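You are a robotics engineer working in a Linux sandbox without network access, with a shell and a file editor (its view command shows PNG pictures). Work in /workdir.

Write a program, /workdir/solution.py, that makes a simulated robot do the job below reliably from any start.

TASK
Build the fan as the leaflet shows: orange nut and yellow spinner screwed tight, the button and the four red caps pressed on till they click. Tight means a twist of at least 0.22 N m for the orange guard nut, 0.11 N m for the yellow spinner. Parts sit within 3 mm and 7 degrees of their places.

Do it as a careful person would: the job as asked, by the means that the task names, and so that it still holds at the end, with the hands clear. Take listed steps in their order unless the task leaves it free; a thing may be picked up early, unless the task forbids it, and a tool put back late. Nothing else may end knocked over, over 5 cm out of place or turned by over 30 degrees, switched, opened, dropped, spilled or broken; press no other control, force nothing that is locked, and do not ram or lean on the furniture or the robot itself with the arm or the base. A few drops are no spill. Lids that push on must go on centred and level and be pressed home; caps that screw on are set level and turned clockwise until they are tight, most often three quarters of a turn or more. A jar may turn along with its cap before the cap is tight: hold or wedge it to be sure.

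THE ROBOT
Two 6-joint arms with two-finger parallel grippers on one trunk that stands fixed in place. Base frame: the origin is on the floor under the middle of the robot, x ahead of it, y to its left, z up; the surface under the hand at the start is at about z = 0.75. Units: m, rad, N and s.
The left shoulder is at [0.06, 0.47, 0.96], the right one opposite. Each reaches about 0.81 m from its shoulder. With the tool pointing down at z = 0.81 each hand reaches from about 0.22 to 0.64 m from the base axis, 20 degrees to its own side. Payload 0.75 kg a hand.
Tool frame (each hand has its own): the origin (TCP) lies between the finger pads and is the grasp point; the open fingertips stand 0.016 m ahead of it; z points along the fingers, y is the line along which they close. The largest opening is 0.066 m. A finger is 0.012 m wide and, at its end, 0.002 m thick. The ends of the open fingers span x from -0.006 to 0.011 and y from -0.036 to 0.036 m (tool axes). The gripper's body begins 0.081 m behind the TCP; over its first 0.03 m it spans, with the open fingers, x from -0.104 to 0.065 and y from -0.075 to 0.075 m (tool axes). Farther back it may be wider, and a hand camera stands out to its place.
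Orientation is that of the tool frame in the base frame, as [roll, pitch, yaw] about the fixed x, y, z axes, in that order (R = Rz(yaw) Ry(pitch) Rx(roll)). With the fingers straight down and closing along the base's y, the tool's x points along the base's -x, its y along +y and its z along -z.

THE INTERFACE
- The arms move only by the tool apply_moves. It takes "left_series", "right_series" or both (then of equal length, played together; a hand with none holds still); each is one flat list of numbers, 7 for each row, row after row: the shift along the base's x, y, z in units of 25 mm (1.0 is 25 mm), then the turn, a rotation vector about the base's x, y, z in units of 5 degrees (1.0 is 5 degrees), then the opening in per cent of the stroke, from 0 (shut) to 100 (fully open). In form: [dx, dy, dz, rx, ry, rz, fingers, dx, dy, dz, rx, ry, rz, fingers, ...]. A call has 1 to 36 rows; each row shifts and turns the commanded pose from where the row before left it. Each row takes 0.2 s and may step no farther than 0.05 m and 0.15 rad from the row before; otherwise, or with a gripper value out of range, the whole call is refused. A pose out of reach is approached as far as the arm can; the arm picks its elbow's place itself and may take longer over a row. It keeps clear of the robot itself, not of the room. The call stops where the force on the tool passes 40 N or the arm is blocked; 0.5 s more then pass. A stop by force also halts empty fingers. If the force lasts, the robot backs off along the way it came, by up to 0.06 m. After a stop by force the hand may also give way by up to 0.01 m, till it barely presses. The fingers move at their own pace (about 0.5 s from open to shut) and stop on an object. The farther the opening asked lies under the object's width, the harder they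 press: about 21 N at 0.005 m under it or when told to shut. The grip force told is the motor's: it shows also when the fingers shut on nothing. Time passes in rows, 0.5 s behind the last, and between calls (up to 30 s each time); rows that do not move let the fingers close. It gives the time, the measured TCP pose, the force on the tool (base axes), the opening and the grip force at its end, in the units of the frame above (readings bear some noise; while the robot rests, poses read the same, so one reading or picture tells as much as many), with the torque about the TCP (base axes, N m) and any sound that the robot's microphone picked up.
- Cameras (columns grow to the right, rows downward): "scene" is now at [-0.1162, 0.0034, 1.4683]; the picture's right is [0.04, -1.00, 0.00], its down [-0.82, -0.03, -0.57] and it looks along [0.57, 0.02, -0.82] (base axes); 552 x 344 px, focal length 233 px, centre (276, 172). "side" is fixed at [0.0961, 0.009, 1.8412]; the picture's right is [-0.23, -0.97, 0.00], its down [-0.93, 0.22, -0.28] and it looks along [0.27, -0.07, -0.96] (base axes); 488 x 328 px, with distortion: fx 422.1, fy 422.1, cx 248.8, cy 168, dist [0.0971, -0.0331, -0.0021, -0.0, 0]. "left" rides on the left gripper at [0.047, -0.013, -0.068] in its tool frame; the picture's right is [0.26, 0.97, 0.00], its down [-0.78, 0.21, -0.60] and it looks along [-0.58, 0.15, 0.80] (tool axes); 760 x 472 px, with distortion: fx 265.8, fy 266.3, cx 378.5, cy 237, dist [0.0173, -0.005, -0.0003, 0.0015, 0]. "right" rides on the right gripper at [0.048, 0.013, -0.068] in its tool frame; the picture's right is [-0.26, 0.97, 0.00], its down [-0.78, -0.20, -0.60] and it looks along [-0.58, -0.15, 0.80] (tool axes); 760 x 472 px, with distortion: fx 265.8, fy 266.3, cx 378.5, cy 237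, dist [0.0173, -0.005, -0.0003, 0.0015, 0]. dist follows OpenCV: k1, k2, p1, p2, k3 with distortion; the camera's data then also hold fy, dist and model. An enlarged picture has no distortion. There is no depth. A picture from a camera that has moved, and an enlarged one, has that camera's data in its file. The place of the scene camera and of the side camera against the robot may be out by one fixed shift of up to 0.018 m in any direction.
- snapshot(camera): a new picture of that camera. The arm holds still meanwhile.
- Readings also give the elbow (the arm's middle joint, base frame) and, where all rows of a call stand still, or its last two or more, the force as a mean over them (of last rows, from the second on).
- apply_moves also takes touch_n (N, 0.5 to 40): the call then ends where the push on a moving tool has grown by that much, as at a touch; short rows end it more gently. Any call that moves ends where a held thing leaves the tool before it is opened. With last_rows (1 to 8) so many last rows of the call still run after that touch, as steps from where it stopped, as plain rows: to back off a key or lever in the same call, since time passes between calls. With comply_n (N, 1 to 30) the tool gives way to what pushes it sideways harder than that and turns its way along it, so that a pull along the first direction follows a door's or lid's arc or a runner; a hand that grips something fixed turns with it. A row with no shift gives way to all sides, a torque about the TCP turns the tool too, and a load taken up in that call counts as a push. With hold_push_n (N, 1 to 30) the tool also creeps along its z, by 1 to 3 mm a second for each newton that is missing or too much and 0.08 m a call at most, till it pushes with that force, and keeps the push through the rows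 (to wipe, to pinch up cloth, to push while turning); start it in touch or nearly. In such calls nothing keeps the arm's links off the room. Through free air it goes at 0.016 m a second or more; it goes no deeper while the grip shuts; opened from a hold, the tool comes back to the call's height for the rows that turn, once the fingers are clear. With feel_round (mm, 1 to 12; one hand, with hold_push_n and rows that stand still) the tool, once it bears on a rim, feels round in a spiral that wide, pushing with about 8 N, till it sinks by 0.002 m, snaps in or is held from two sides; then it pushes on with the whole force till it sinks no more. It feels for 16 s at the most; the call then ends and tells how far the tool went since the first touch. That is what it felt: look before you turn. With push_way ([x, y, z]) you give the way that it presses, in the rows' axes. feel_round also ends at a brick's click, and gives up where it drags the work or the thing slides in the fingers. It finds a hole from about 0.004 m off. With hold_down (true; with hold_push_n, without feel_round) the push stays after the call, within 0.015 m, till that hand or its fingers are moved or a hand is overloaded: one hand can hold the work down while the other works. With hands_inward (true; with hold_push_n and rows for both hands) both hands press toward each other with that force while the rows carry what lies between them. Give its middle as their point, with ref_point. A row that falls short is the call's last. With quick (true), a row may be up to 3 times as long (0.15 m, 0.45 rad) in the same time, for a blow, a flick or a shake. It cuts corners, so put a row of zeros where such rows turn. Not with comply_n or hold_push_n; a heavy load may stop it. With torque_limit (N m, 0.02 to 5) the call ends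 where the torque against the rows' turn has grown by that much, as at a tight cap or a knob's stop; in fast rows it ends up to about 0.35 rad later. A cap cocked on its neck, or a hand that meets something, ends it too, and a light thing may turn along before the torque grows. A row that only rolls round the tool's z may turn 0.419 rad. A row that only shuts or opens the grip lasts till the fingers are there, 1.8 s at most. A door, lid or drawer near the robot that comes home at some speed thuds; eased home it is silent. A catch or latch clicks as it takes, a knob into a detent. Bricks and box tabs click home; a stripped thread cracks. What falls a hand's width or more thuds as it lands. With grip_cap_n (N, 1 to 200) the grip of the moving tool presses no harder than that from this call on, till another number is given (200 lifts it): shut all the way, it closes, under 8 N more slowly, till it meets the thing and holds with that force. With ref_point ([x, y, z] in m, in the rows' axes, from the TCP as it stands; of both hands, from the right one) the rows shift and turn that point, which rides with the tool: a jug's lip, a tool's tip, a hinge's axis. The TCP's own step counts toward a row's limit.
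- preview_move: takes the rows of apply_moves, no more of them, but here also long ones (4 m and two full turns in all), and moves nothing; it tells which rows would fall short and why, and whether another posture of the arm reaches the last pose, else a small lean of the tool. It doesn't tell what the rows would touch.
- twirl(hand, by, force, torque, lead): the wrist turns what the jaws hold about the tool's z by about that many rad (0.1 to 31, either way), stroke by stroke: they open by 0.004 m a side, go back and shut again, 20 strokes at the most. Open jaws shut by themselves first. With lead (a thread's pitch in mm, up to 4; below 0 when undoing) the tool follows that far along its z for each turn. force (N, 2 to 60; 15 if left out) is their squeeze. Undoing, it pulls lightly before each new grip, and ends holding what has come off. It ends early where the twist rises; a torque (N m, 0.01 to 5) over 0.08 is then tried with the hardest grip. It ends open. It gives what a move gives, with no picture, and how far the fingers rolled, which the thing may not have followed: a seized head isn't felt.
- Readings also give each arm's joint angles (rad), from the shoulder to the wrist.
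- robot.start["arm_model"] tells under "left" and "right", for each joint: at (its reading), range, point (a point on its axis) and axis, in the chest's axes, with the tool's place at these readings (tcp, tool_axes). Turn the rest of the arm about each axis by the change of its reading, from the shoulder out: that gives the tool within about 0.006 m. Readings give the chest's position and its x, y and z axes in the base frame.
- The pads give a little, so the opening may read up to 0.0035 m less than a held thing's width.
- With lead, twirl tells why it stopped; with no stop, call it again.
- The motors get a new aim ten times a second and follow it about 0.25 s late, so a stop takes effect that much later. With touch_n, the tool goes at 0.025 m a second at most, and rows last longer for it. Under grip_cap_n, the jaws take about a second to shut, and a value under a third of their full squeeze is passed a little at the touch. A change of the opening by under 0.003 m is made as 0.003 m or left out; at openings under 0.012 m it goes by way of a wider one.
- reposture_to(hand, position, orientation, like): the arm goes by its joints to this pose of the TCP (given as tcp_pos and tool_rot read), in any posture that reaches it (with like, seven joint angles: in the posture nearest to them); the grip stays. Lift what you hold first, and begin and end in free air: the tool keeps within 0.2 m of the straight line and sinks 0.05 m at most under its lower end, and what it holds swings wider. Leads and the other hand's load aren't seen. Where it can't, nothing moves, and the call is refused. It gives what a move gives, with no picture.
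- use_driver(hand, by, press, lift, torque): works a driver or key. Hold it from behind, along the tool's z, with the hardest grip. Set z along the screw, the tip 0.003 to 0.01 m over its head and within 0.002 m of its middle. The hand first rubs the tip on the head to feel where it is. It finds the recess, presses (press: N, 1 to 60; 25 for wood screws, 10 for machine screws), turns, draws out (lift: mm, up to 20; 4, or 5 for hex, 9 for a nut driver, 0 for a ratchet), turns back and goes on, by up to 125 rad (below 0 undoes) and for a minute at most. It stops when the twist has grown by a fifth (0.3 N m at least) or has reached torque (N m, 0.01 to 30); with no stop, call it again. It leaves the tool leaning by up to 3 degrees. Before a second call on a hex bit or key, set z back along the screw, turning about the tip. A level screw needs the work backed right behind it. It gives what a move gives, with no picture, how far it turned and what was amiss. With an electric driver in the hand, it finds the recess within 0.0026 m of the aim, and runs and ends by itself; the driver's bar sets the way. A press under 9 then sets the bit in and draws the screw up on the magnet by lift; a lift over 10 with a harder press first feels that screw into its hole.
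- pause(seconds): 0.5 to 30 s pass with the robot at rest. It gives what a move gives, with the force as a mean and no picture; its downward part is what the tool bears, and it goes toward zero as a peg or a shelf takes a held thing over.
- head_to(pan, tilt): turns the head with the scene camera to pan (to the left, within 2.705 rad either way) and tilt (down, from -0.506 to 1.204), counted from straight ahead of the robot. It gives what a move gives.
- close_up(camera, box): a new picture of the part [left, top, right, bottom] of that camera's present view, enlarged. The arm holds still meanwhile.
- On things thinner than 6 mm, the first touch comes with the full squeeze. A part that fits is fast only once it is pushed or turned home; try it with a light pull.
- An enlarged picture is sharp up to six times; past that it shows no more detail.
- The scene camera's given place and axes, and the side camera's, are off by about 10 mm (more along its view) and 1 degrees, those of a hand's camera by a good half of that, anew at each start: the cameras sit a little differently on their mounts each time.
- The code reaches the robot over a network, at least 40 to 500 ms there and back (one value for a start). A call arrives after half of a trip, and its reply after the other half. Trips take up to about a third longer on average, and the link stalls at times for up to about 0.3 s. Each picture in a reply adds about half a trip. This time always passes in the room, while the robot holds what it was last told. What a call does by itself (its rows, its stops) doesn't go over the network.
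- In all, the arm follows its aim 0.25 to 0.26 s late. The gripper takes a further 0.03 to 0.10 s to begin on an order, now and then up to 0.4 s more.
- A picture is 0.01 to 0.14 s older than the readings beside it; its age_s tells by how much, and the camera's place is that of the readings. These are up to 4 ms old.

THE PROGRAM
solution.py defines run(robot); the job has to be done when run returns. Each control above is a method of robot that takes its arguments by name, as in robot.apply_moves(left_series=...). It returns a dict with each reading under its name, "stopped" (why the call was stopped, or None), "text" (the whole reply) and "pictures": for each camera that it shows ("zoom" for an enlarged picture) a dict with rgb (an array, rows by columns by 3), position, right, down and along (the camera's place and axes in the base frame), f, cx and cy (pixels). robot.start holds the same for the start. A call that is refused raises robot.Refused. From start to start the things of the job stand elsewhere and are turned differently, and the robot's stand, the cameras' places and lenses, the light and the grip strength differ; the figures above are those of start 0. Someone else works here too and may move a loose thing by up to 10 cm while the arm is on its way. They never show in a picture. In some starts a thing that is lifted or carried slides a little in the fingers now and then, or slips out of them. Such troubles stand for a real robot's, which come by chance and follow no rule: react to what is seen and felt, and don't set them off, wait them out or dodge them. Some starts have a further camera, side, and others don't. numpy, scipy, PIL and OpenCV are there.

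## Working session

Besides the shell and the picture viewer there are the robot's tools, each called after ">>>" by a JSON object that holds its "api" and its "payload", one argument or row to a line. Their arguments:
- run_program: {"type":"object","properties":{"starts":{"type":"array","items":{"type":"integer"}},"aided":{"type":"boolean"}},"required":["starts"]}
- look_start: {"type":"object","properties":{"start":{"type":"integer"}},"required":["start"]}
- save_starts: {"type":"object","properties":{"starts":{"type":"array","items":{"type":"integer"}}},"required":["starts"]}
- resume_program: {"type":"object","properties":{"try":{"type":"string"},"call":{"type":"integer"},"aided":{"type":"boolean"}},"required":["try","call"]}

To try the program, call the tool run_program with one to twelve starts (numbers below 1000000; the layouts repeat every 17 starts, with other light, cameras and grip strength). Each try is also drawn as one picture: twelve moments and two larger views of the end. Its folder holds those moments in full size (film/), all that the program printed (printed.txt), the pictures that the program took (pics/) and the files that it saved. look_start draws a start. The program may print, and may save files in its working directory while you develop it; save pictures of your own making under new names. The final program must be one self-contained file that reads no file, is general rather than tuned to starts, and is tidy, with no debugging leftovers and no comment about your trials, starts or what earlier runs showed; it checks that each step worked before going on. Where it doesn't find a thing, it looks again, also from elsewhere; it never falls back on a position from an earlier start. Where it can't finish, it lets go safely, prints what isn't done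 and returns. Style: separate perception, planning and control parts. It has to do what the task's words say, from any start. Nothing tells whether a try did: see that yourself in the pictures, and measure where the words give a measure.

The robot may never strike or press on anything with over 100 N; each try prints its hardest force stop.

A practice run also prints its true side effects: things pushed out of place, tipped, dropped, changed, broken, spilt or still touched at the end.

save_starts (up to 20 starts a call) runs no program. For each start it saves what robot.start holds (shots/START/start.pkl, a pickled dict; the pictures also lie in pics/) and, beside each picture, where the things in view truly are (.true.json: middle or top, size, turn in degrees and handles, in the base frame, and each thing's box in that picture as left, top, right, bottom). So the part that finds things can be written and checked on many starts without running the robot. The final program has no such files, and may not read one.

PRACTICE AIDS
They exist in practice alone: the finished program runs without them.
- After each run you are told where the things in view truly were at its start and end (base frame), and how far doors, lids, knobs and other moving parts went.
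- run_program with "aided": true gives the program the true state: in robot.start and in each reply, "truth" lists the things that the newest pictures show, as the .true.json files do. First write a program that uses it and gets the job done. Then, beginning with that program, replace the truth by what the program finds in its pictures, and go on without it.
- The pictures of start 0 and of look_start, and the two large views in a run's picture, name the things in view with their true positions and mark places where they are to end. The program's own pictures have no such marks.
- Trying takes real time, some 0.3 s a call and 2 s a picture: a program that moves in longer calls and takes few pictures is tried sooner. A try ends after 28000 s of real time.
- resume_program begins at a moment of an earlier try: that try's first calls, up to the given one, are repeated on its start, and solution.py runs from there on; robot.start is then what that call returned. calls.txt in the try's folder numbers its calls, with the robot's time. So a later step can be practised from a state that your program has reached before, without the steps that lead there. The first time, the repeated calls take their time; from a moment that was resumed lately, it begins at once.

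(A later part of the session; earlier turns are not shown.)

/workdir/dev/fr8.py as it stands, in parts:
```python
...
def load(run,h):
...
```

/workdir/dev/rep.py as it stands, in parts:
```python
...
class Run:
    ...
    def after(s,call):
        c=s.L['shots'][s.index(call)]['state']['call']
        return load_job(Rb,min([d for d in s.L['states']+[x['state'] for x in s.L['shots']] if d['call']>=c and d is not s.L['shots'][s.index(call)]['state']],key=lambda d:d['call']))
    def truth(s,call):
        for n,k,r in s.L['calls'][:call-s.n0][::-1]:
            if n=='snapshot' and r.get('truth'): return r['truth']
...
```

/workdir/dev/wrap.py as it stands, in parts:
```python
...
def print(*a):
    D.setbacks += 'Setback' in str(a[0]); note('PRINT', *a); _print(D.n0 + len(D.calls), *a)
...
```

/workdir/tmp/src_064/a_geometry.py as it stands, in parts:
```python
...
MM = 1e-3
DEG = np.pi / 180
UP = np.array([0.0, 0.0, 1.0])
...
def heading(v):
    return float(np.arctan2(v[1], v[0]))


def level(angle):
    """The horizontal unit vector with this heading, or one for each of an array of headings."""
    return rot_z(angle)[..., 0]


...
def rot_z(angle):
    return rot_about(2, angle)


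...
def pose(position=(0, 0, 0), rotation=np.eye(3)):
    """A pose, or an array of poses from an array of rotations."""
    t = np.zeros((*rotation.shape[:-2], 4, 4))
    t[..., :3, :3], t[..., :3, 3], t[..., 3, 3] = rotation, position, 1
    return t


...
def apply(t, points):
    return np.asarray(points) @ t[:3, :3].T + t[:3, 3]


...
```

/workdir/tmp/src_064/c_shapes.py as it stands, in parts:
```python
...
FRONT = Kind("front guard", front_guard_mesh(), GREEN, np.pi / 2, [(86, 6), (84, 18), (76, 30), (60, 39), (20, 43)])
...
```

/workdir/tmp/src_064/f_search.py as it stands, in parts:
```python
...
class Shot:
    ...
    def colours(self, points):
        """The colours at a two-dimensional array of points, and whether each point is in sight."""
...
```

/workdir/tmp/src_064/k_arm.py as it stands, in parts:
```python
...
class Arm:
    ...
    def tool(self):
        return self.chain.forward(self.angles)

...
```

View /workdir/tmp/m.png

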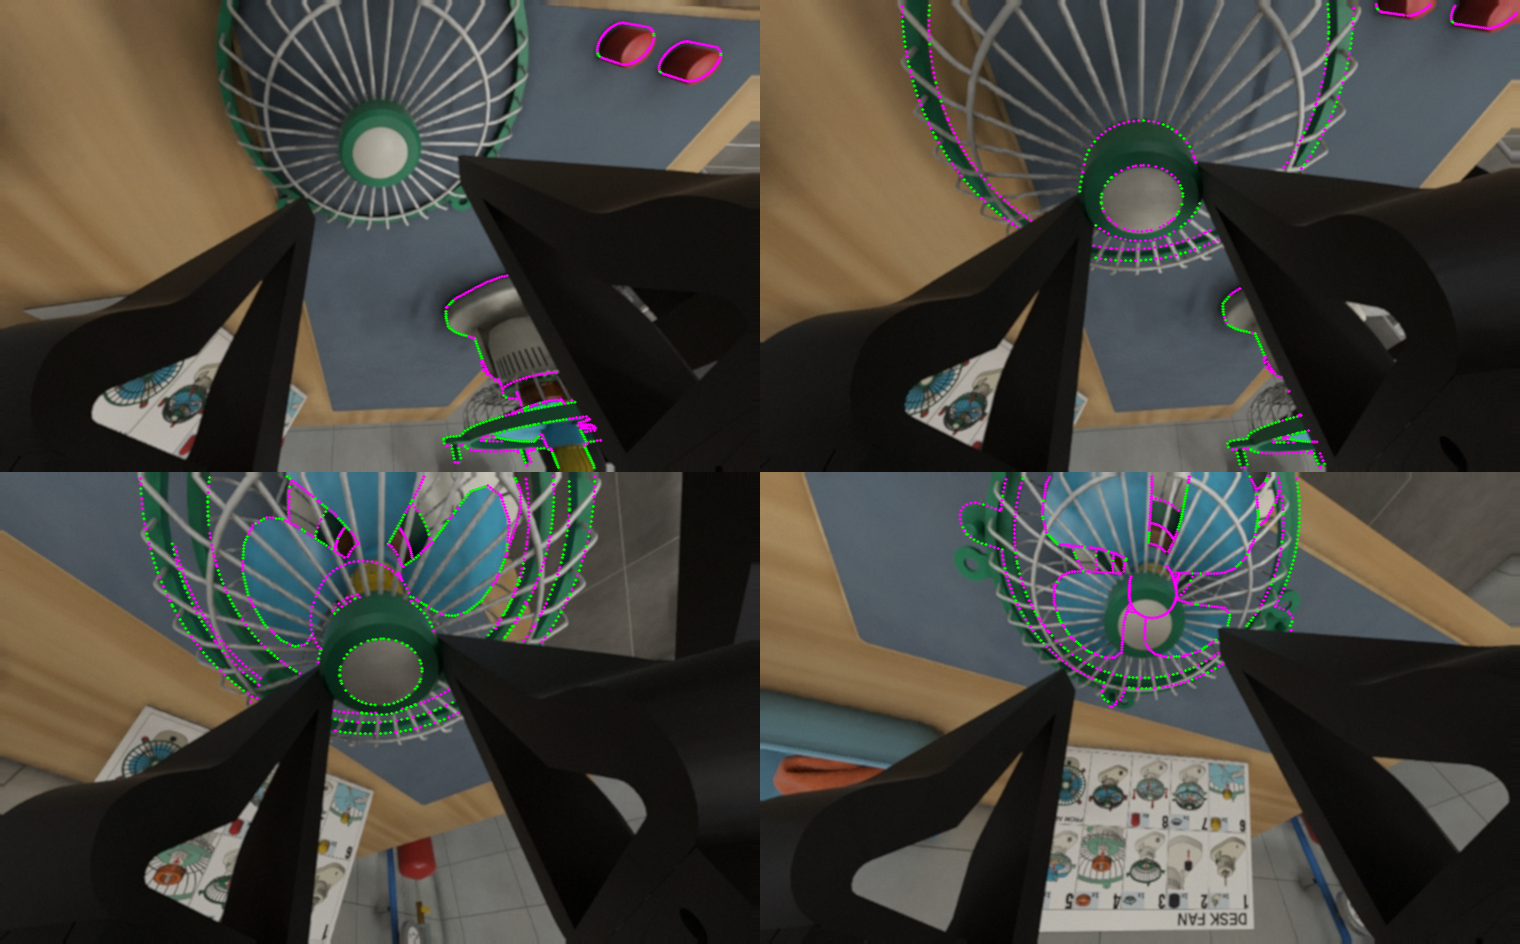

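```bash
cd /workdir && cat src/g_calibration.py | sed -n 1,131p; cat dev/wrap.py | head -120
```

```text
# ======================================================================================
# Perception: where the cameras and the joints truly stand
# ======================================================================================

JOINT_DOUBT = np.array([1.0, 1.0, 1.0, 2.0, 2.0, 2.0]) * DEG
HAND_MOUNT_DOUBT = np.repeat([6 * MM, 0.6 * DEG], 3)
SCENE_MOUNT_DOUBT = np.repeat([20 * MM, 1.2 * DEG], 3)


class Lens:
    """A camera's true place, on a hand's tool or else in the room, and the errors of that arm's readings."""

    def __init__(self, told, chain=None):
        self.told, self.chain = told, chain
        self.errors = np.zeros(12)      # the step from the told mount to the true one; true less read joint angles
        self.doubt = np.r_[HAND_MOUNT_DOUBT if chain else SCENE_MOUNT_DOUBT, JOINT_DOUBT]
        self.gains = np.ones(3)
        if chain:
            chain.errors = self.errors[6:]

    @property
    def mount(self):
        return nudged(self.told, self.errors[:6])

    def angles(self, view):
        return self.chain.solve(view.told @ inverse(self.told)) + self.chain.errors

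    def carrier(self, view):
        """The true pose of what carried the camera when it took a view."""
        return self.chain.forward(self.angles(view)) if self.chain else np.eye(4)

    def shot(self, views, opening=None):
        fingers = [(finger_mesh(opening), inverse(self.mount))] if self.chain else []
        carrier = self.carrier(views[0])
        return Shot(views, carrier @ self.mount, carrier, fingers)

    def slopes(self, view, point):
        """How the errors shift and turn a thing that is seen at a point."""
        carrier, slope = self.carrier(view), np.zeros((6, 12))
        axes = carrier[:3, :3]
        slope[:3, :3] = slope[3:, 3:6] = axes
        slope[:3, 3:6] = np.cross(axes.T, point - (carrier @ self.mount)[:3, 3]).T
        if self.chain:
            slope[:, 6:] = self.chain.jacobian(self.angles(view), apply(inverse(carrier), point))
        return slope


@dataclass
class Sighting:
    """A fit in a camera's frame: of a part at rest, or of the hand's own fingers if part is None."""
    lens: Lens
    view: View
    fit: Fit
    part: object = None


def sight_fingers(lens, view, opening, first):
    """A sighting of the fingers, which a first look has to seek in a wider range; None if they do not show well."""
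    mesh, guess = finger_mesh(opening), inverse(lens.mount)
    offsets = level_grid(np.zeros(3), [8.5 * MM * first] * 2, 8 * MM).reshape(-1, 3)
    fits = [fit_shape([view], mesh, guess, spread(8 * MM, 1 * DEG), (), 6 * MM if first else 3 * MM, shifted(guess, offset))
            for offset in offsets]
    best = max(fits, key=lambda fit: fit.share)
    return Sighting(lens, view, best) if best.share > 0.8 else None


def sight_landmark(lens, shot, part, others, within):
    """A sighting of a large part that may be this far from its known place; None if it does not show well."""
    seen = apply(inverse(shot.camera), part.place[:3, 3])
    if seen[2] < 0.05 or not shot.views[0].inside(shot.views[0].project(seen), 20) or (lens.chain and length(seen) > 0.5):
        return None
    guess = part.place
    if within > 12 * MM:
        found = search(shot, part.kind, np.r_[guess[:2, 3], BOARD_TOP], (within, within),
                       heading(guess[:3, 0]) + np.arange(-2, 3) * 0.08)
        if not found or found[0][0] < LEAST_SCORE[part.kind]:
            return None
        guess = found[0][1]
    fit = measure(shot, part.kind, guess, others, 20 * MM, 5 * DEG, min(within, 10 * MM))
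    good = fit.share > LEAST_SHARE and fit.count > 50
    return Sighting(lens, shot.views[0], fit.moved(inverse(shot.camera)), part) if good else None


def sighting_terms(sighting):
    """How far a sighting puts its thing from where it is thought to be; the slope and covariance of that."""
    lens, view = sighting.lens, sighting.view
    carrier = lens.carrier(view)
    seen = sighting.fit.moved(carrier @ lens.mount)
    slope, distance = lens.slopes(view, seen.place[:3, 3]), length(sighting.fit.place[:3, 3])
    if sighting.part is None:
        slope[:, 6:] = 0
        return difference(seen.place, carrier), slope, seen.cover + spread(0.1 * MM, 1 * DEG)
    cover = seen.cover + spread(0.15 * MM + distance / 1000, 0.2 * DEG)
    ray = seen.place[:3, 3] - (carrier @ lens.mount)[:3, 3]
    cover[:3, :3] += np.outer(ray, ray) / 400 ** 2
    return difference(seen.place, sighting.part.place), slope, cover


def calibrate(lenses, sightings):
    """Finds the errors of all lenses and the poses of the sighted parts, which stand on the board as a rule."""
    parts = list(dict.fromkeys(s.part for s in sightings if s.part))
    first = dict(zip(lenses + parts, np.cumsum([0] + [12] * len(lenses) + [6] * len(parts))))
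    size = 12 * len(lenses) + 6 * len(parts)
    for tolerance in (1e3, 30, 10, 4, 2, 2, 2):
        normal, right = np.eye(size) * 1e-3, np.zeros(size)

        def add(miss, cover, slopes, robust=True):
            slope = np.zeros((len(miss), size))
            for thing, block in slopes.items():
                slope[:, first[thing]:first[thing] + block.shape[1]] = block
            weight = np.linalg.inv(cover)
            if robust:
                weight /= 1 + miss @ weight @ miss / len(miss) / tolerance ** 2
            normal[:] += slope.T @ weight @ slope
            right[:] -= slope.T @ weight @ miss

        for lens in lenses:
            add(lens.errors, np.diag(lens.doubt ** 2), {lens: np.eye(12)}, robust=False)
        for part in parts:
            lean = rotvec(rot_between(UP, part.place[:3, 2]))[:2]
            add(np.r_[part.place[2, 3] - BOARD_TOP, lean], np.diag([0.7 * MM, 0.15 * DEG, 0.15 * DEG]) ** 2,
                {part: np.eye(6)[2:5]})
        for sighting in sightings:
            miss, slope, cover = sighting_terms(sighting)
            add(miss, cover, {sighting.lens: slope, **({sighting.part: -np.eye(6)} if sighting.part else {})})
        step = np.linalg.solve(normal, right)
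        for lens in lenses:
            lens.errors += step[first[lens]:][:12]
        for part in parts:
            part.place = nudged(part.place, step[first[part]:][:6])


# ---------------------------------------------------------------- development wrapper
import pickle, sys, time, base64, zlib, traceback, re
np.set_printoptions(precision=1, suppress=True, linewidth=200)
KINDS = {k.name: k for k in (FOOT, REAR, FRONT, PROPELLER, NUT, SPINNER, BUTTON, CAP)}
TRUE_NAMES = {'foot': 'fan foot with motor', 'rear guard': 'rear guard', 'front guard': 'front guard', 'propeller': 'blue propeller',
              'nut': 'orange guard nut', 'spinner': 'yellow spinner', 'button': 'black push button', 'cap': 'red guard cap'}
RESUME = @RESUME@
STOP = @STOP@
class D:
    calls = []; shots = []; states = []; lines = []; pics = 0; job = None; truth = []; n0 = 0; depth = 0; t0 = time.time(); setbacks = 0
_print = print
def note(*a):
    D.lines.append('%4d %s' % (D.n0 + len(D.calls), '  ' * D.depth + ' '.join(str(x) for x in a)))
def print(*a):
    D.setbacks += 'Setback' in str(a[0]); note('PRINT', *a); _print(D.n0 + len(D.calls), *a)
def dump_world(w):
    if w is None: return None
    return dict(board=w.board, foot=w.foot.place, loose=[(p.kind.name, p.place) for p in w.loose], fitted=[(STEPS.index(s), p.place) for s, p in w.fitted.items()])
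def load_world(d):
    return World(d['board'], Part(FOOT, squared(d['foot'])), [Part(KINDS[n], squared(p)) for n, p in d['loose']], {STEPS[i]: Part(STEPS[i].kind, squared(p)) for i, p in d['fitted']})
def dump_lens(l): return l and dict(told=l.told, errors=l.errors.copy(), gains=l.gains)
def dump_job(j):
    return dict(call=D.n0 + len(D.calls), world=dump_world(j.world), scene=dump_lens(j.scene), station=j.station, surveyed=j.surveyed,
                pending=j.pending and STEPS.index(j.pending), fast=j.fastened, strokes=j.strokes, start=D.start,
                load=j.load and dict(side=j.load.arm.side, kind=j.load.kind.name, held=j.load.held, hold=j.load.plan.hold),
                arms={s: dict(lens=dump_lens(a.lens), aim=a.aim, aim_known=a.aim_known, lead=a.lead, sag=a.sag, fingers=a.fingers) for s, a in j.arms.items()},
                readings={k: v for k, v in j.link.readings.items() if k not in ('pictures', 'truth', 'text')})
def load_job(robot, d):
    j = Job.__new__(Job); j.link = Link(robot); j.link.readings = d['readings']; j.arms = {}
    for s, v in d['arms'].items():
        a = j.arms[s] = Arm.__new__(Arm); a.link, a.side, a.chain = j.link, s, Chain(d['start'], s)
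        a.lens = Lens(v['lens']['told'], a.chain); a.lens.errors[:], a.lens.gains = v['lens']['errors'], v['lens']['gains']
        for k in ('aim', 'aim_known', 'lead', 'sag', 'fingers'): setattr(a, k, v[k])
    j.chains = {s: a.chain for s, a in j.arms.items()}
    j.scene = Lens(d['scene']['told']); j.scene.errors, j.scene.gains = d['scene']['errors'], d['scene']['gains']
    j.world = d['world'] and load_world(d['world']); j.station, j.surveyed = d['station'], d['surveyed']; j.pending = None if d.get('pending') is None else STEPS[d['pending']]; j.fastened = int(d.get('fast') or 0); j.strokes = d.get('strokes', 0)
    if d['load']:
        l = d['load']; p = Part(KINDS[l['kind']], j.arms[l['side']].tool @ l['held']); j.load = Load(j.arms[l['side']], p, l['held'], Transfer(0, l['side'], p, l.get('hold')))
    return j
def patch(owner, name):
    def deco(f):
        old = owner[name] if isinstance(owner, dict) else getattr(owner, name)
        new = lambda *a, **k: f(old, *a, **k)
        if isinstance(owner, dict): owner[name] = new
        else: setattr(owner, name, new)
    return deco
G = globals()
@patch(Link, 'call')
def _(old, s, name, **k):
    try: r = old(s, name, **k)
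    except Setback as e:
        note('REFUSED', name, e); raise
    D.calls.append((name, k, {a: b for a, b in r.items() if a not in ('pictures',)}))
    D.pics += len(r.get('pictures') or {})
    if r.get('truth') is not None and name in ('snapshot',): D.truth = r['truth']
    if r.get('stopped') or r.get('heard'): note('REPLY', re.sub('stopped in row|the commanded pose.*', '', str(r.get('stopped'))), r.get('heard'))
    return r
def versus(kind, place):
    best = None
    for t in D.truth:
        if t['name'] == TRUE_NAMES.get(kind.name):
            c = middle_of(kind, place) if kind is not FOOT else apply(place, [.0293, 0, .078])
            e = (c - t['centre']) * 1e3
            if best is None or length(e) < length(best[0]): best = e, t
    return '' if best is None else 'err %s tilt %s' % (best[0], best[1].get('tilt')) + (' yaw %s' % best[1].get('yaw') if kind in (REAR, FRONT) else '')
def show(kind, p): return '%s %s tilt %.1f yaw %.1f %s' % (kind.name, p[:3, 3] * 1e3, tilt_of(p) / DEG, heading(p[:3, 0]) / DEG, versus(kind, p))
D.quiet = False
@patch(G, 'measure')
def _(old, shot, kind, guess, *a, **k):
    f = old(shot, kind, guess, *a, **k)
    if not D.quiet: note('. %.2f/%d' % (f.share, f.count), show(kind, f.place), 'moved', difference(f.place, guess) * [1e3, 1e3, 1e3, 57.3, 57.3, 57.3])
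    return f
@patch(G, 'settle_small')
def _(old, shot, kind, *a):
    q, D.quiet = D.quiet, True; f = old(shot, kind, *a); D.quiet = q
    note('.s %.2f/%d' % (f.share, f.count), show(kind, f.place)); return f
@patch(G, 'hole_contrast')
def _(old, *a):
    r = old(*a); note('.hole %.2f' % r); return r
@patch(G, 'sight_fingers')
def _(old, *a):
    r = old(*a); note('.fingers', r and '%.2f/%d' % (r.fit.share, r.fit.count)); return r
@patch(Crew, 'shoot')
def _(old, s, camera, lens, subjects=(), opening=None):
    first = D.pics; shot = old(s, camera, lens, subjects, opening)
    note('shot', len(D.shots), camera, len(shot.views))
    D.shots.append(dict(camera=camera, first=first, count=len(shot.views), opening=opening, state=dump_job(s), stack=[f.name for f in traceback.extract_stack() if f.name not in ('_', '<lambda>')][-5:]))
    return shot
def brief(x):
    if isinstance(x, Transfer):
        return 'no plan' if not x.part else '%s %s tilt %.0f cost %.1f %s' % (x.side, show(x.part.kind, x.part.place), angle_between(x.hold[:3, 2], -UP) / DEG * np.sign(-x.hold[2, 0] + 1e-9), x.cost,
            'step %d' % STEPS.index(x.step) if x.step else 'to %s' % (x.spot[:3, 3] * 1e3))
    if isinstance(x, Step): return x.kind.name
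    if isinstance(x, Arm): return x.side
    if isinstance(x, Part): return x.kind.name
    if isinstance(x, (float, np.floating)): return '%.4f' % x
    if isinstance(x, np.ndarray): return str(x[:3, 3] * 1e3) if x.shape == (4, 4) else str(x * 1e3) if x.size < 7 else ''
    if isinstance(x, (tuple,)): return ' '.join(map(brief, x))
    return '' if isinstance(x, (Shot, list, World, dict)) else str(x)
def trace(owner, name, after=None):
    @patch(owner, name)
    def _(old, s, *a, **k):
        note(name, *map(brief, a)); D.depth += 1; t = time.process_time()
        try: r = old(s, *a, **k)
        finally: D.depth -= 1
        if r is not None or after: note(' ->', brief(r), after(s, *a) if after else '', '(%.0fs)' % (time.process_time() - t) if time.process_time() - t > 3 else '')
        return r
for n in 'grasp take set_down drag bring_home insert height_on_seat centre_over screw_on push_on let_go sight_seat recover put_back next_transfer try_viewpoint'.split(): trace(Job, n)
trace(Job, 'watch_load', lambda s, *a: 'held %s %s o %.1f' % (s.load.held[:3, 3] * 1e3, s.load.held[:3, 2] / DEG, s.load.arm.opening * 1e3))
trace(Job, 'survey', lambda s: '\n      '.join([''] + [show(p.kind, p.place) for p in s.world.parts] + ['board %s %.1f' % (s.world.board[:3, 3] * 1e3, heading(s.world.board[:3, 0]) / DEG)]))
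trace(Job, 'calibrate_arm', lambda s, a, *_: '%s %s scene %s' % (a.lens.errors[:3] * 1e3, a.lens.errors[3:] / DEG, s.scene.errors[:6] * [1e3, 1e3, 1e3, 57, 57, 57]))
for n in ('tighten',): trace(Job, n, lambda s, a, *_: 'twist %.2f q6 %.2f' % (a.twist, a.angles[5]))
@patch(Arm, 'push')
def _(old, s, *a, **k):
    before = s.tool; old(s, *a, **k); t = s.link.readings['text']; note('push', *a, k, 'moved', difference(s.tool, before) * [1e3, 1e3, 1e3, 57, 57, 57], 'F', np.array(s.reading('ft_force')), re.findall('first touch: (.*)', t))
trace(G, 'plan_station')
@patch(Arm, 'creep')
def _(old, s, target, point=np.zeros(3), *a, **k):
```

```bash
cd /workdir && sed -n 1,60p src/f_search.py && cat > dev/wires0.py <<'E'
exec(open('/workdir/dev/rep.py').read())
r=Run('068_start54')
out=[]
for call in (574,585,594,614):
    j,shot=r.shot(call); w=r.after(call)
    p=j.load.part if j.load else [p for p in j.world.parts if p.kind is FRONT][0]
    t=[t for t in r.truth(call) if t['name']=='front guard'][0]
    print(call,t['yaw'],heading(p.place[:3,0])/DEG,len(shot.views))
    place=p.place
    if j.load: place=shot.tool@j.load.held
    place=place@pose(rotation=rot_z(t['yaw']*DEG-heading(place[:3,0])))
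    ang=np.arange(720)*.5*DEG
    prof=np.array([(20,43),(60,39),(76,30),(84,18),(86,6),(88,4),(110,4)])
    s=np.r_[0,np.cumsum(np.linalg.norm(np.diff(prof,axis=0),axis=1))]; u=np.arange(0,s[-1],.5)
    rr,zz=np.interp(u,s,prof[:,0]),np.interp(u,s,prof[:,1])
    pts=np.array([[a*MM*level(t)+b*MM*UP for t in ang] for a,b in zip(rr,zz)])
    rgb,seen=shot.colours(apply(place,pts)); out.append(np.clip(rgb*seen[...,None],0,255).astype(np.uint8))
cv2.imwrite('/workdir/tmp/m.png',cv2.resize(np.vstack(out),None,fx=2,fy=1)[:,:,::-1])
E
python dev/wires0.py
```

```text
# ======================================================================================
# Perception: searching pictures for parts
# ======================================================================================

CELL = 2.5 * MM             # the grid on which pictures are laid out as seen from above


@dataclass
class Shot:
    """Views taken from one place, the finer ones last."""
    views: list
    camera: np.ndarray      # the camera's pose in the base frame
    tool: np.ndarray        # the pose of the hand that carries the camera
    fingers: list           # that hand's (mesh, pose in the camera) bodies

    def colours(self, points):
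        """The colours at a two-dimensional array of points, and whether each point is in sight."""
        points = apply(inverse(self.camera), points)
        rgb, seen = np.zeros(points.shape, np.float32), np.zeros(points.shape[:2], bool)
        for view in self.views:
            pixels = view.project(points)
            inside = view.inside(pixels) & (points[..., 2] > 0)
            rgb[inside], seen = view.colours(pixels)[inside], seen | inside
        if self.fingers:
            rays = np.ones((*points[::3, ::3].shape[:2], 3))
            rays[..., :2] = points[::3, ::3, :2] / np.maximum(points[::3, ::3, 2:], 1e-4)
            hidden = np.isfinite(first_hits(rays.reshape(-1, 3), self.fingers)[0]).reshape(rays.shape[:2])
            seen &= np.kron(hidden, np.ones((3, 3)))[:seen.shape[0], :seen.shape[1]] == 0
        return rgb, seen

    def bodies(self, parts):
        """What may hide a thing: the fingers and these parts."""
        return self.fingers + [(part.kind.mesh, inverse(self.camera) @ part.place) for part in parts]


def level_grid(centre, half, cell=CELL):
    """A level grid of points around a centre; rows run along y and columns along x."""
    x, y = (cell * np.arange(-int(h / cell), int(h / cell) + 1) for h in half)
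    return np.stack([*np.meshgrid(x, y), np.zeros((len(y), len(x)))], -1) + centre


def balanced(wanted, unwanted, strictness=1):
    return (wanted / wanted.sum() - strictness * unwanted / unwanted.sum()).astype(np.float32)


@functools.cache
def stencil_of(kind):
    """A part from above as (height, weights) layers: positive on its paint and negative around it."""
    mesh, middle = kind.mesh, int(kind.radius / CELL) + 6
    top = np.full((2 * middle + 1,) * 2, -1.0, np.float32)
    fine = cv2.resize(top, None, fx=5, fy=5)
    for face in np.argsort(mesh.centres[:, 2]):
        if mesh.normals[face, 2] > 0.3:
            corners = (mesh.points[mesh.faces[face], :2] / CELL + middle) * 5 + 2
            height = mesh.centres[face, 2] if mesh.paints[face] == kind.paint else -1.0
            cv2.fillPoly(fine, [np.round(corners).astype(np.int32)], height)
    top = fine[2::5, 2::5]
    near, far = (cv2.dilate(top, cv2.getStructuringElement(cv2.MORPH_ELLIPSE, (size, size))) for size in (5, 11))
    weights = balanced(top >= 0, (near < 0) & (far >= 0), 2 if kind.paint == DARK else 1)
574 94.0 3.3660396957220216 1
585 94.0 -1.8893200862791546 1
594 57.0 -39.585053334402254 1
614 61.0 142.99885968478603 1
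```

View /workdir/tmp/m.png

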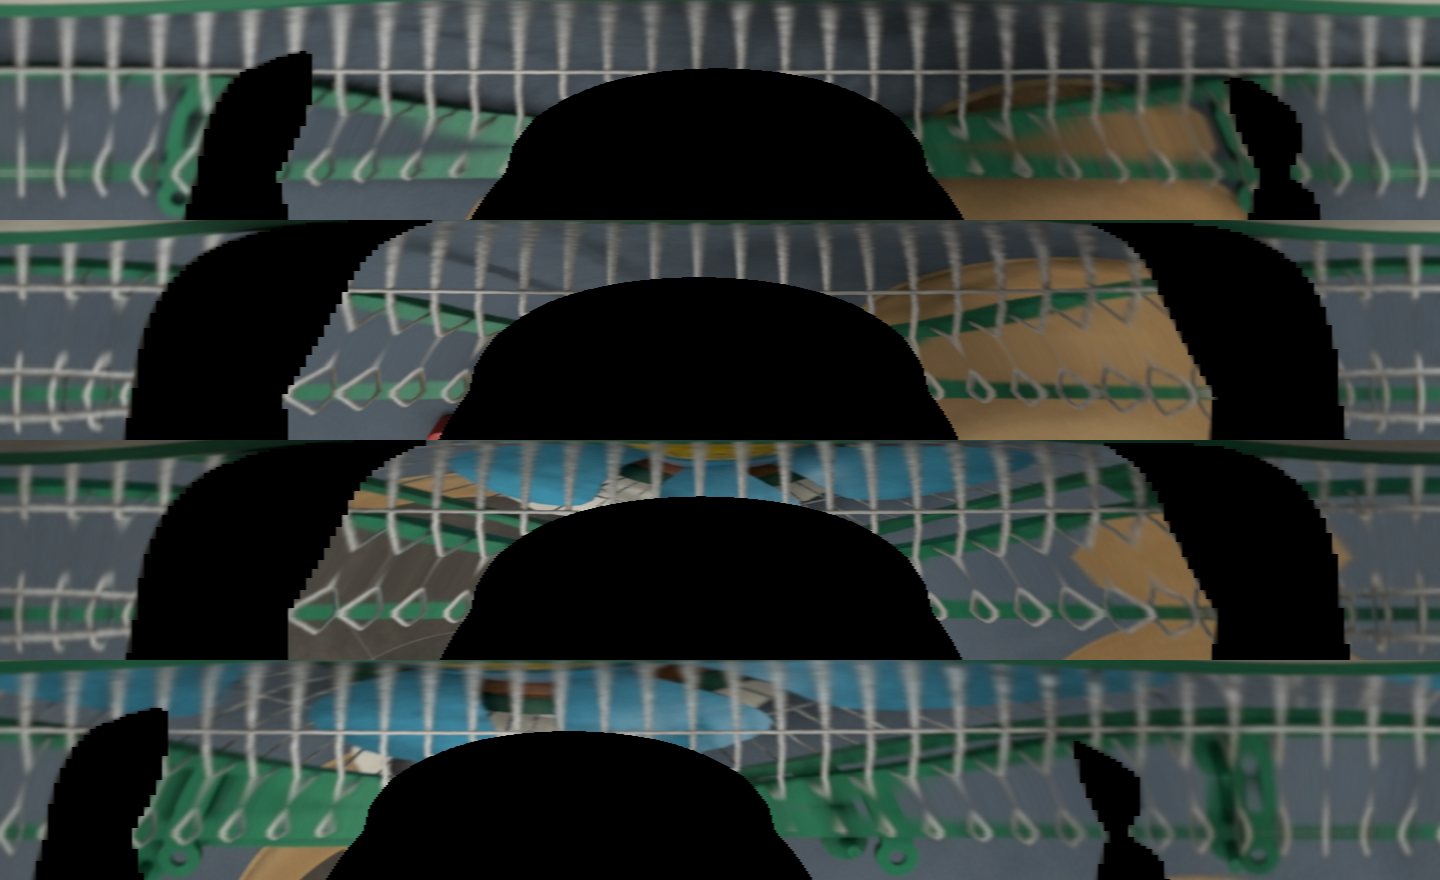

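```bash
cd /workdir && sed -n 60,123p src/f_search.py; grep -n "def shortfall" -A4 src/*.py; cat src/l_crew.py
```

```text
    weights = balanced(top >= 0, (near < 0) & (far >= 0), 2 if kind.paint == DARK else 1)
    heights = np.where(top >= 0, top, far)
    layers = np.where(weights != 0, np.floor(heights / (30 * MM)), -1)
    return [(float(np.median(heights[layers == k])), weights * (layers == k)) for k in np.unique(layers) if k >= 0]


def best_places(shot, stencil, paint, yaws, centre, half, cell=CELL):
    """Where a stencil matches a shot best, as (score, pose) pairs with the best first."""
    border = len(stencil[0][1]) // 2
    grid = level_grid(centre, np.add(half, (border + 0.5) * cell), cell)
    maps = []
    for height, _ in stencil:
        rgb, seen = shot.colours(grid + height * UP)
        if paint == DARK and seen.any():
            rgb *= max(1.0, MAT_COLOUR.max() / (np.median(rgb[seen].max(-1)) + 1))
        maps.append((likeness(rgb, paint) * seen).astype(np.float32))
    scores = []
    for yaw in yaws:
        turn = cv2.getRotationMatrix2D((border, border), -yaw / DEG, 1)
        scores.append(sum(cv2.matchTemplate(picture, cv2.warpAffine(weights, turn, weights.shape), cv2.TM_CCORR)
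                          for picture, (_, weights) in zip(maps, stencil)))
    best, which = np.max(scores, 0), np.argmax(scores, 0)
    rows, columns = np.nonzero((best == cv2.dilate(best, np.ones((7, 7)))) & (best > 0.1))
    found = [(float(best[r, c]), pose(grid[r + border, c + border], rot_z(yaws[which[r, c]])))
             for r, c in zip(rows, columns)]
    return sorted(found, key=lambda pair: -pair[0])


def search(shot, kind, centre, half, yaws=None):
    """The places in a level rectangle where an upright part seems to stand."""
    if yaws is None:
        yaws = np.arange(0, kind.period, 8 * MM / kind.radius) if kind.period else [0.0]
    return best_places(shot, stencil_of(kind), kind.paint, yaws, centre, half)


def find_board(shot):
    """The board's pose: a rectangle with no bare wood in it and bare wood all round it."""
    cell, band = 5 * MM, 30 * MM
    outside = (np.abs(level_grid(np.zeros(3), [BOARD_HALF[1] + 3 * band] * 2, cell)[..., :2]) - BOARD_HALF).max(-1)
    weights = balanced((outside > 0) & (outside < band), (outside <= 0) & (outside > -band))
    found = best_places(shot, [(0.0, weights)], WOOD, np.arange(-16, 16.5) * DEG, WORK_PLACE, (0.2, 0.3), cell)
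    return found[0][1] if found and found[0][0] > 0.3 else None


def white_balance(shot, centre, half, parts=()):
    """The gains that give the bare mat in a level rectangle its true colour."""
    grid = level_grid(centre, half, 2 * CELL)
    rgb, bare = shot.colours(grid)
    bare &= rgb[..., 2] > 0.8 * rgb[..., 0]     # wood is far less blue than this in any light
    for part in parts:
        bare &= np.linalg.norm(grid[..., :2] - part.place[:2, 3], axis=-1) > part.kind.radius + 20 * MM
    return MAT_COLOUR / np.median(rgb[bare], 0) if bare.sum() > 100 else np.ones(3)


def measure_with(shot, kind, guess, others, cover, reach):
    """Fits a part near a guess that has this covariance. All is in the base frame."""
    near = [part for part in others if length((part.place - guess)[:3, 3]) < part.kind.radius + kind.radius + 0.12]
    prior = Fit(guess, cover, 0.0, 0).moved(inverse(shot.camera))
    return fit_shape(shot.views, kind.mesh, prior.place, prior.cover, shot.bodies(near), reach).moved(shot.camera)


def measure(shot, kind, guess, others, shift, turn, reach=4 * MM, axes=np.eye(3)):
    """Fits a part near a guess that is good to a shift and a turn in these axes."""
    return measure_with(shot, kind, guess, others, spread(shift, turn, axes), reach)
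src/a_geometry.py:39:def shortfall(value, ample):
src/a_geometry.py-40-    """By what share a value falls short of an ample one."""
src/a_geometry.py-41-    return np.maximum(0, 1 - value / ample)
src/a_geometry.py-42-
src/a_geometry.py-43-

# ======================================================================================
# Control: looking about
# ======================================================================================

HEAD_TILT = 0.96
PARKED = {"left": pose([0.28, 0.5, 1.04], facing(0)), "right": pose([0.28, -0.5, 1.04], facing(0))}
# Views of a landmark: the hand's heading against the arm's, its lean, how far short it stops, and its height.
FOOT_VIEWS = [(0, 0, 0.12, 0.99), (1.3, 0, 0.12, 0.99), (-1.3, 0, 0.12, 0.99), (0, 0.5, 0.14, 0.98)]
GUARD_VIEWS = [(0, 0.4, 0.18, 0.92), (1.3, 0, 0.1, 0.92), (2.5, 0, 0.1, 0.92), (-1.3, 0, 0.1, 0.92),
               (-2.5, 0, 0.1, 0.92)]
FAN_VIEWS = [(0, 0.1, 0.03, 1.03), (1.3, 0.1, 0.03, 1.03), (-1.3, 0.1, 0.03, 1.03)]
SWEEP_VIEWS = [(0, 0.25, 0.14, 1.0), (1.2, 0.1, 0.1, 1.0), (-1.2, 0.1, 0.1, 1.0)]


def viewpoint(chain, point, turn, tilt, short, height):
    yaw = heading(point - chain.shoulder) + turn
    return chain.drawn_in(pose(np.r_[(point - short * level(yaw))[:2], height], facing(yaw, tilt)), 15 * MM)


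def around(kind, place, margin=12 * MM):
    """Points that frame a part in a picture."""
    outline = circle(kind.radius + margin, 8)
    return apply(place, np.vstack([np.c_[outline, np.full(8, z)] for z in (-margin, kind.height + margin)]))


class Crew:
    """The arms and cameras, and what they have found out about the work place."""

    def __init__(self, robot):
        self.link = Link(robot)
        self.arms = {side: Arm(self.link, side) for side in PARKED}
        self.chains = {side: arm.chain for side, arm in self.arms.items()}
        self.scene = self.world = None

    def shoot(self, camera, lens, subjects=(), opening=None):
        """A wide view, and an enlarged one of each set of points."""
        shot = lens.shot([View(self.link.call("snapshot", camera=camera)["pictures"][camera], lens.gains)], opening)
        for points in subjects:
            box = shot.views[0].box_around(apply(inverse(shot.camera), points))
            if box[2] - box[0] < 0.8 * shot.views[0].size[0]:
                shot.views.append(View(self.link.call("close_up", camera=camera, box=box)["pictures"]["zoom"], lens.gains))
        return shot

    def look(self, arm, *subjects):
        return self.shoot(arm.side, arm.lens, subjects, arm.opening)

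    def overview(self, board):
        """The whole board as the head sees it, enlarged in three tiles."""
        tile = np.array(list(itertools.product((-0.2, 0.25), (-0.19, 0.19), (0, 0.06))))
        return self.shoot("scene", self.scene, [apply(board, tile + [0, y, 0]) for y in (0.33, -0.33, 0)])

    def travel(self, arm, target, opening=None, load=None):
        """Takes a hand through free air, while the other one keeps out of the way."""
        for other in self.arms.values():
            if other is not arm and target is not PARKED[arm.side]:
                self.park(other)
        path = plan_route(arm.chain, arm.angles, target, Obstacles(self.world), max(arm.opening, opening or 0), load,
                          1.0 if load is None else 0.7)
        if path is None:
            arm.chain.failed.append(target)
            raise Setback(f"the {arm.side} hand finds no free way")
        arm.fingers = arm.fingers if opening is None else opening
        arm.follow(path)
        arm.learn_aim()

    def park(self, arm):
        if length(arm.miss(PARKED[arm.side])) > 50 * MM:
            self.travel(arm, PARKED[arm.side])

    def try_viewpoint(self, arm, target):
        """Takes an open hand to a viewpoint, if that can be reached safely."""
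        if not np.isfinite(arm.chain.strain(target)):
            return False
        if Obstacles(self.world).room(arm.chain, target, FULL_OPENING) < 20 * MM:
            return False
        self.travel(arm, target, FULL_OPENING)
        return True

    def bring_eye_to(self, part, axis=None):
        """Takes a hand to where its camera has a part before it from close by, and gives that arm."""
        side, tool = plan_viewpoint(self.chains, self.world, part, axis)
        if side is None:
            raise Setback(f"no hand can be brought to have a close look at the {part.kind.name}")
        self.travel(self.arms[side], tool, FULL_OPENING)
        return self.arms[side]

    def eye_on(self, part):
        """An arm whose camera has a part before it from close by; one is taken there if need be."""
        for arm in self.arms.values():
            ahead = apply(inverse(arm.tool @ arm.lens.mount), middle_of(part.kind, part.place))
            if length(ahead) < 0.24 and angle_between(ahead, UP) < 50 * DEG:
                return arm
        return self.bring_eye_to(part)

    def begin(self):
        """Clears the head's view, finds the board and the large parts and learns the errors of cameras and joints."""
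        for arm in self.arms.values():
            arm.learn_aim()
            arm.fingers = FULL_OPENING
            arm.follow(arc(arm.chain, arm.angles, PARKED[arm.side], 1.0))
        for tilt in (HEAD_TILT, HEAD_TILT - 0.1, HEAD_TILT + 0.1):
            shot = self.first_look(tilt)
            if self.world:
                break
        else:
            raise Setback("the board or the fan's foot is nowhere to be seen")
        landmarks = self.world.parts
        sightings = [sight_landmark(self.scene, shot, part, self.world.without(part).loose, 6 * MM) for part in landmarks]
        for arm in self.arms.values():
            self.calibrate_arm(arm, sightings)
        self.world.loose = [part for part in self.world.loose if not self.world.is_astray(part)]

    def first_look(self, tilt):
        self.link.call("head_to", pan=0.0, tilt=tilt)
        wide = View(self.link.call("snapshot", camera="scene")["pictures"]["scene"])
        self.scene = Lens(wide.told)
        self.scene.gains = white_balance(self.scene.shot([wide]), WORK_PLACE, (0.08, 0.25))
        shot = self.shoot("scene", self.scene)
        board = find_board(shot)
        if board is not None:
            shot = self.overview(board)
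            feet = search(shot, FOOT, board[:3, 3], BOARD_HALF)
            if feet and feet[0][0] > LEAST_SCORE[FOOT]:
                self.world = World(board, Part(FOOT, feet[0][1]), [])
                find_missing(shot, self.world, (REAR, PROPELLER, FRONT), 0.3)
        return shot

    def calibrate_arm(self, arm, sightings):
        """Looks at the large parts from several postures, and at the fingers."""
        world, lens = self.world, arm.lens
        lenses = [self.scene] + [other.lens for other in self.arms.values()]
        guard = min(world.loose or [world.foot],
                    key=lambda part: length(part.place[:3, 3] - arm.chain.shoulder) + (part.kind is PROPELLER))
        views = [(world.foot, view) for view in FOOT_VIEWS] + [(guard, view) for view in GUARD_VIEWS]
        fingers = marks = 0
        for landmark, view in views:
            if not self.try_viewpoint(arm, viewpoint(arm.chain, landmark.place[:3, 3], *view)):
                continue
            if not marks:
                lens.gains = lens.gains * white_balance(self.look(arm), world.board[:3, 3], BOARD_HALF - 0.04, world.parts)
            shot = self.look(arm)
            found = [sight_fingers(lens, shot.views[0], arm.opening, fingers < 2)]
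            found += [sight_landmark(lens, shot, part, [other for other in world.parts if other is not part],
                                     80 * MM if marks < 2 else 10 * MM if marks < 4 else 5 * MM) for part in world.parts]
            fingers, marks = fingers + bool(found[0]), marks + any(found[1:])
            sightings += found
            calibrate(lenses, [sighting for sighting in sightings if sighting])
        arm.open_to(30 * MM)
        tips = self.look(arm, apply(arm.tool, level_grid(np.zeros(3), (0.03, 0.03), 0.03).reshape(-1, 3)))
        sightings.append(sight_fingers(lens, tips.views[-1], arm.opening, False))
        calibrate(lenses, [sighting for sighting in sightings if sighting])
        if marks < 3 or not fingers:
            raise Setback(f"the {arm.side} hand's camera does not show the parts and the fingers well enough")

    def survey(self):
        """Finds the board, the fan and the loose parts afresh, from the head and then from the hands. Gives the shots."""
        world = self.world
        for arm in self.arms.values():
            self.park(arm)
        shot = self.overview(world.board)
        board = find_board(shot)
        world.board = world.board if board is None else board
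        world.loose = [part for part in world.loose if still_there(shot, world, part)]
        fan_found = track_fan(shot, world, 4 * MM) or track_fan(shot, world, 130 * MM)
        if fan_found and world.fan[-1].kind is REAR:        # no nut holds it on its key yet
            track_fan(shot, world.up_to(STEPS[1]), 130 * MM, world.fan[-1:])
        find_missing(shot, world, dict.fromkeys(missing_kinds(world)))
        shots = [shot]
        for view, y in itertools.product(SWEEP_VIEWS, (-0.3, -0.1, 0.1, 0.3)):
            if fan_found and not missing_kinds(world):
                break
            arm = self.arms["left" if y > 0 else "right"]
            if self.try_viewpoint(arm, viewpoint(arm.chain, apply(world.board, [0, y, 0]), *view)):
                shots.append(self.look(arm))
                fan_found = fan_found or track_fan(shots[-1], world, 130 * MM)
                find_missing(shots[-1], world, dict.fromkeys(missing_kinds(world)))
        if not fan_found:
            raise Setback("the fan is nowhere to be seen")
        return shots

    def seek_strays(self, shots):
        """Looks down at the fan from all round, and adds to the world the missing parts that lie on top of something."""
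        world = self.world
        for arm, view in itertools.product(self.arms.values(), FAN_VIEWS):
            if self.try_viewpoint(arm, viewpoint(arm.chain, world.foot.place[:3, 3], *view)):
                shots.append(self.look(arm))
        for kind in dict.fromkeys(missing_kinds(world)):
            place = find_stray(shots, world, kind)
            if place is not None:
                world.loose.append(Part(kind, place))
```

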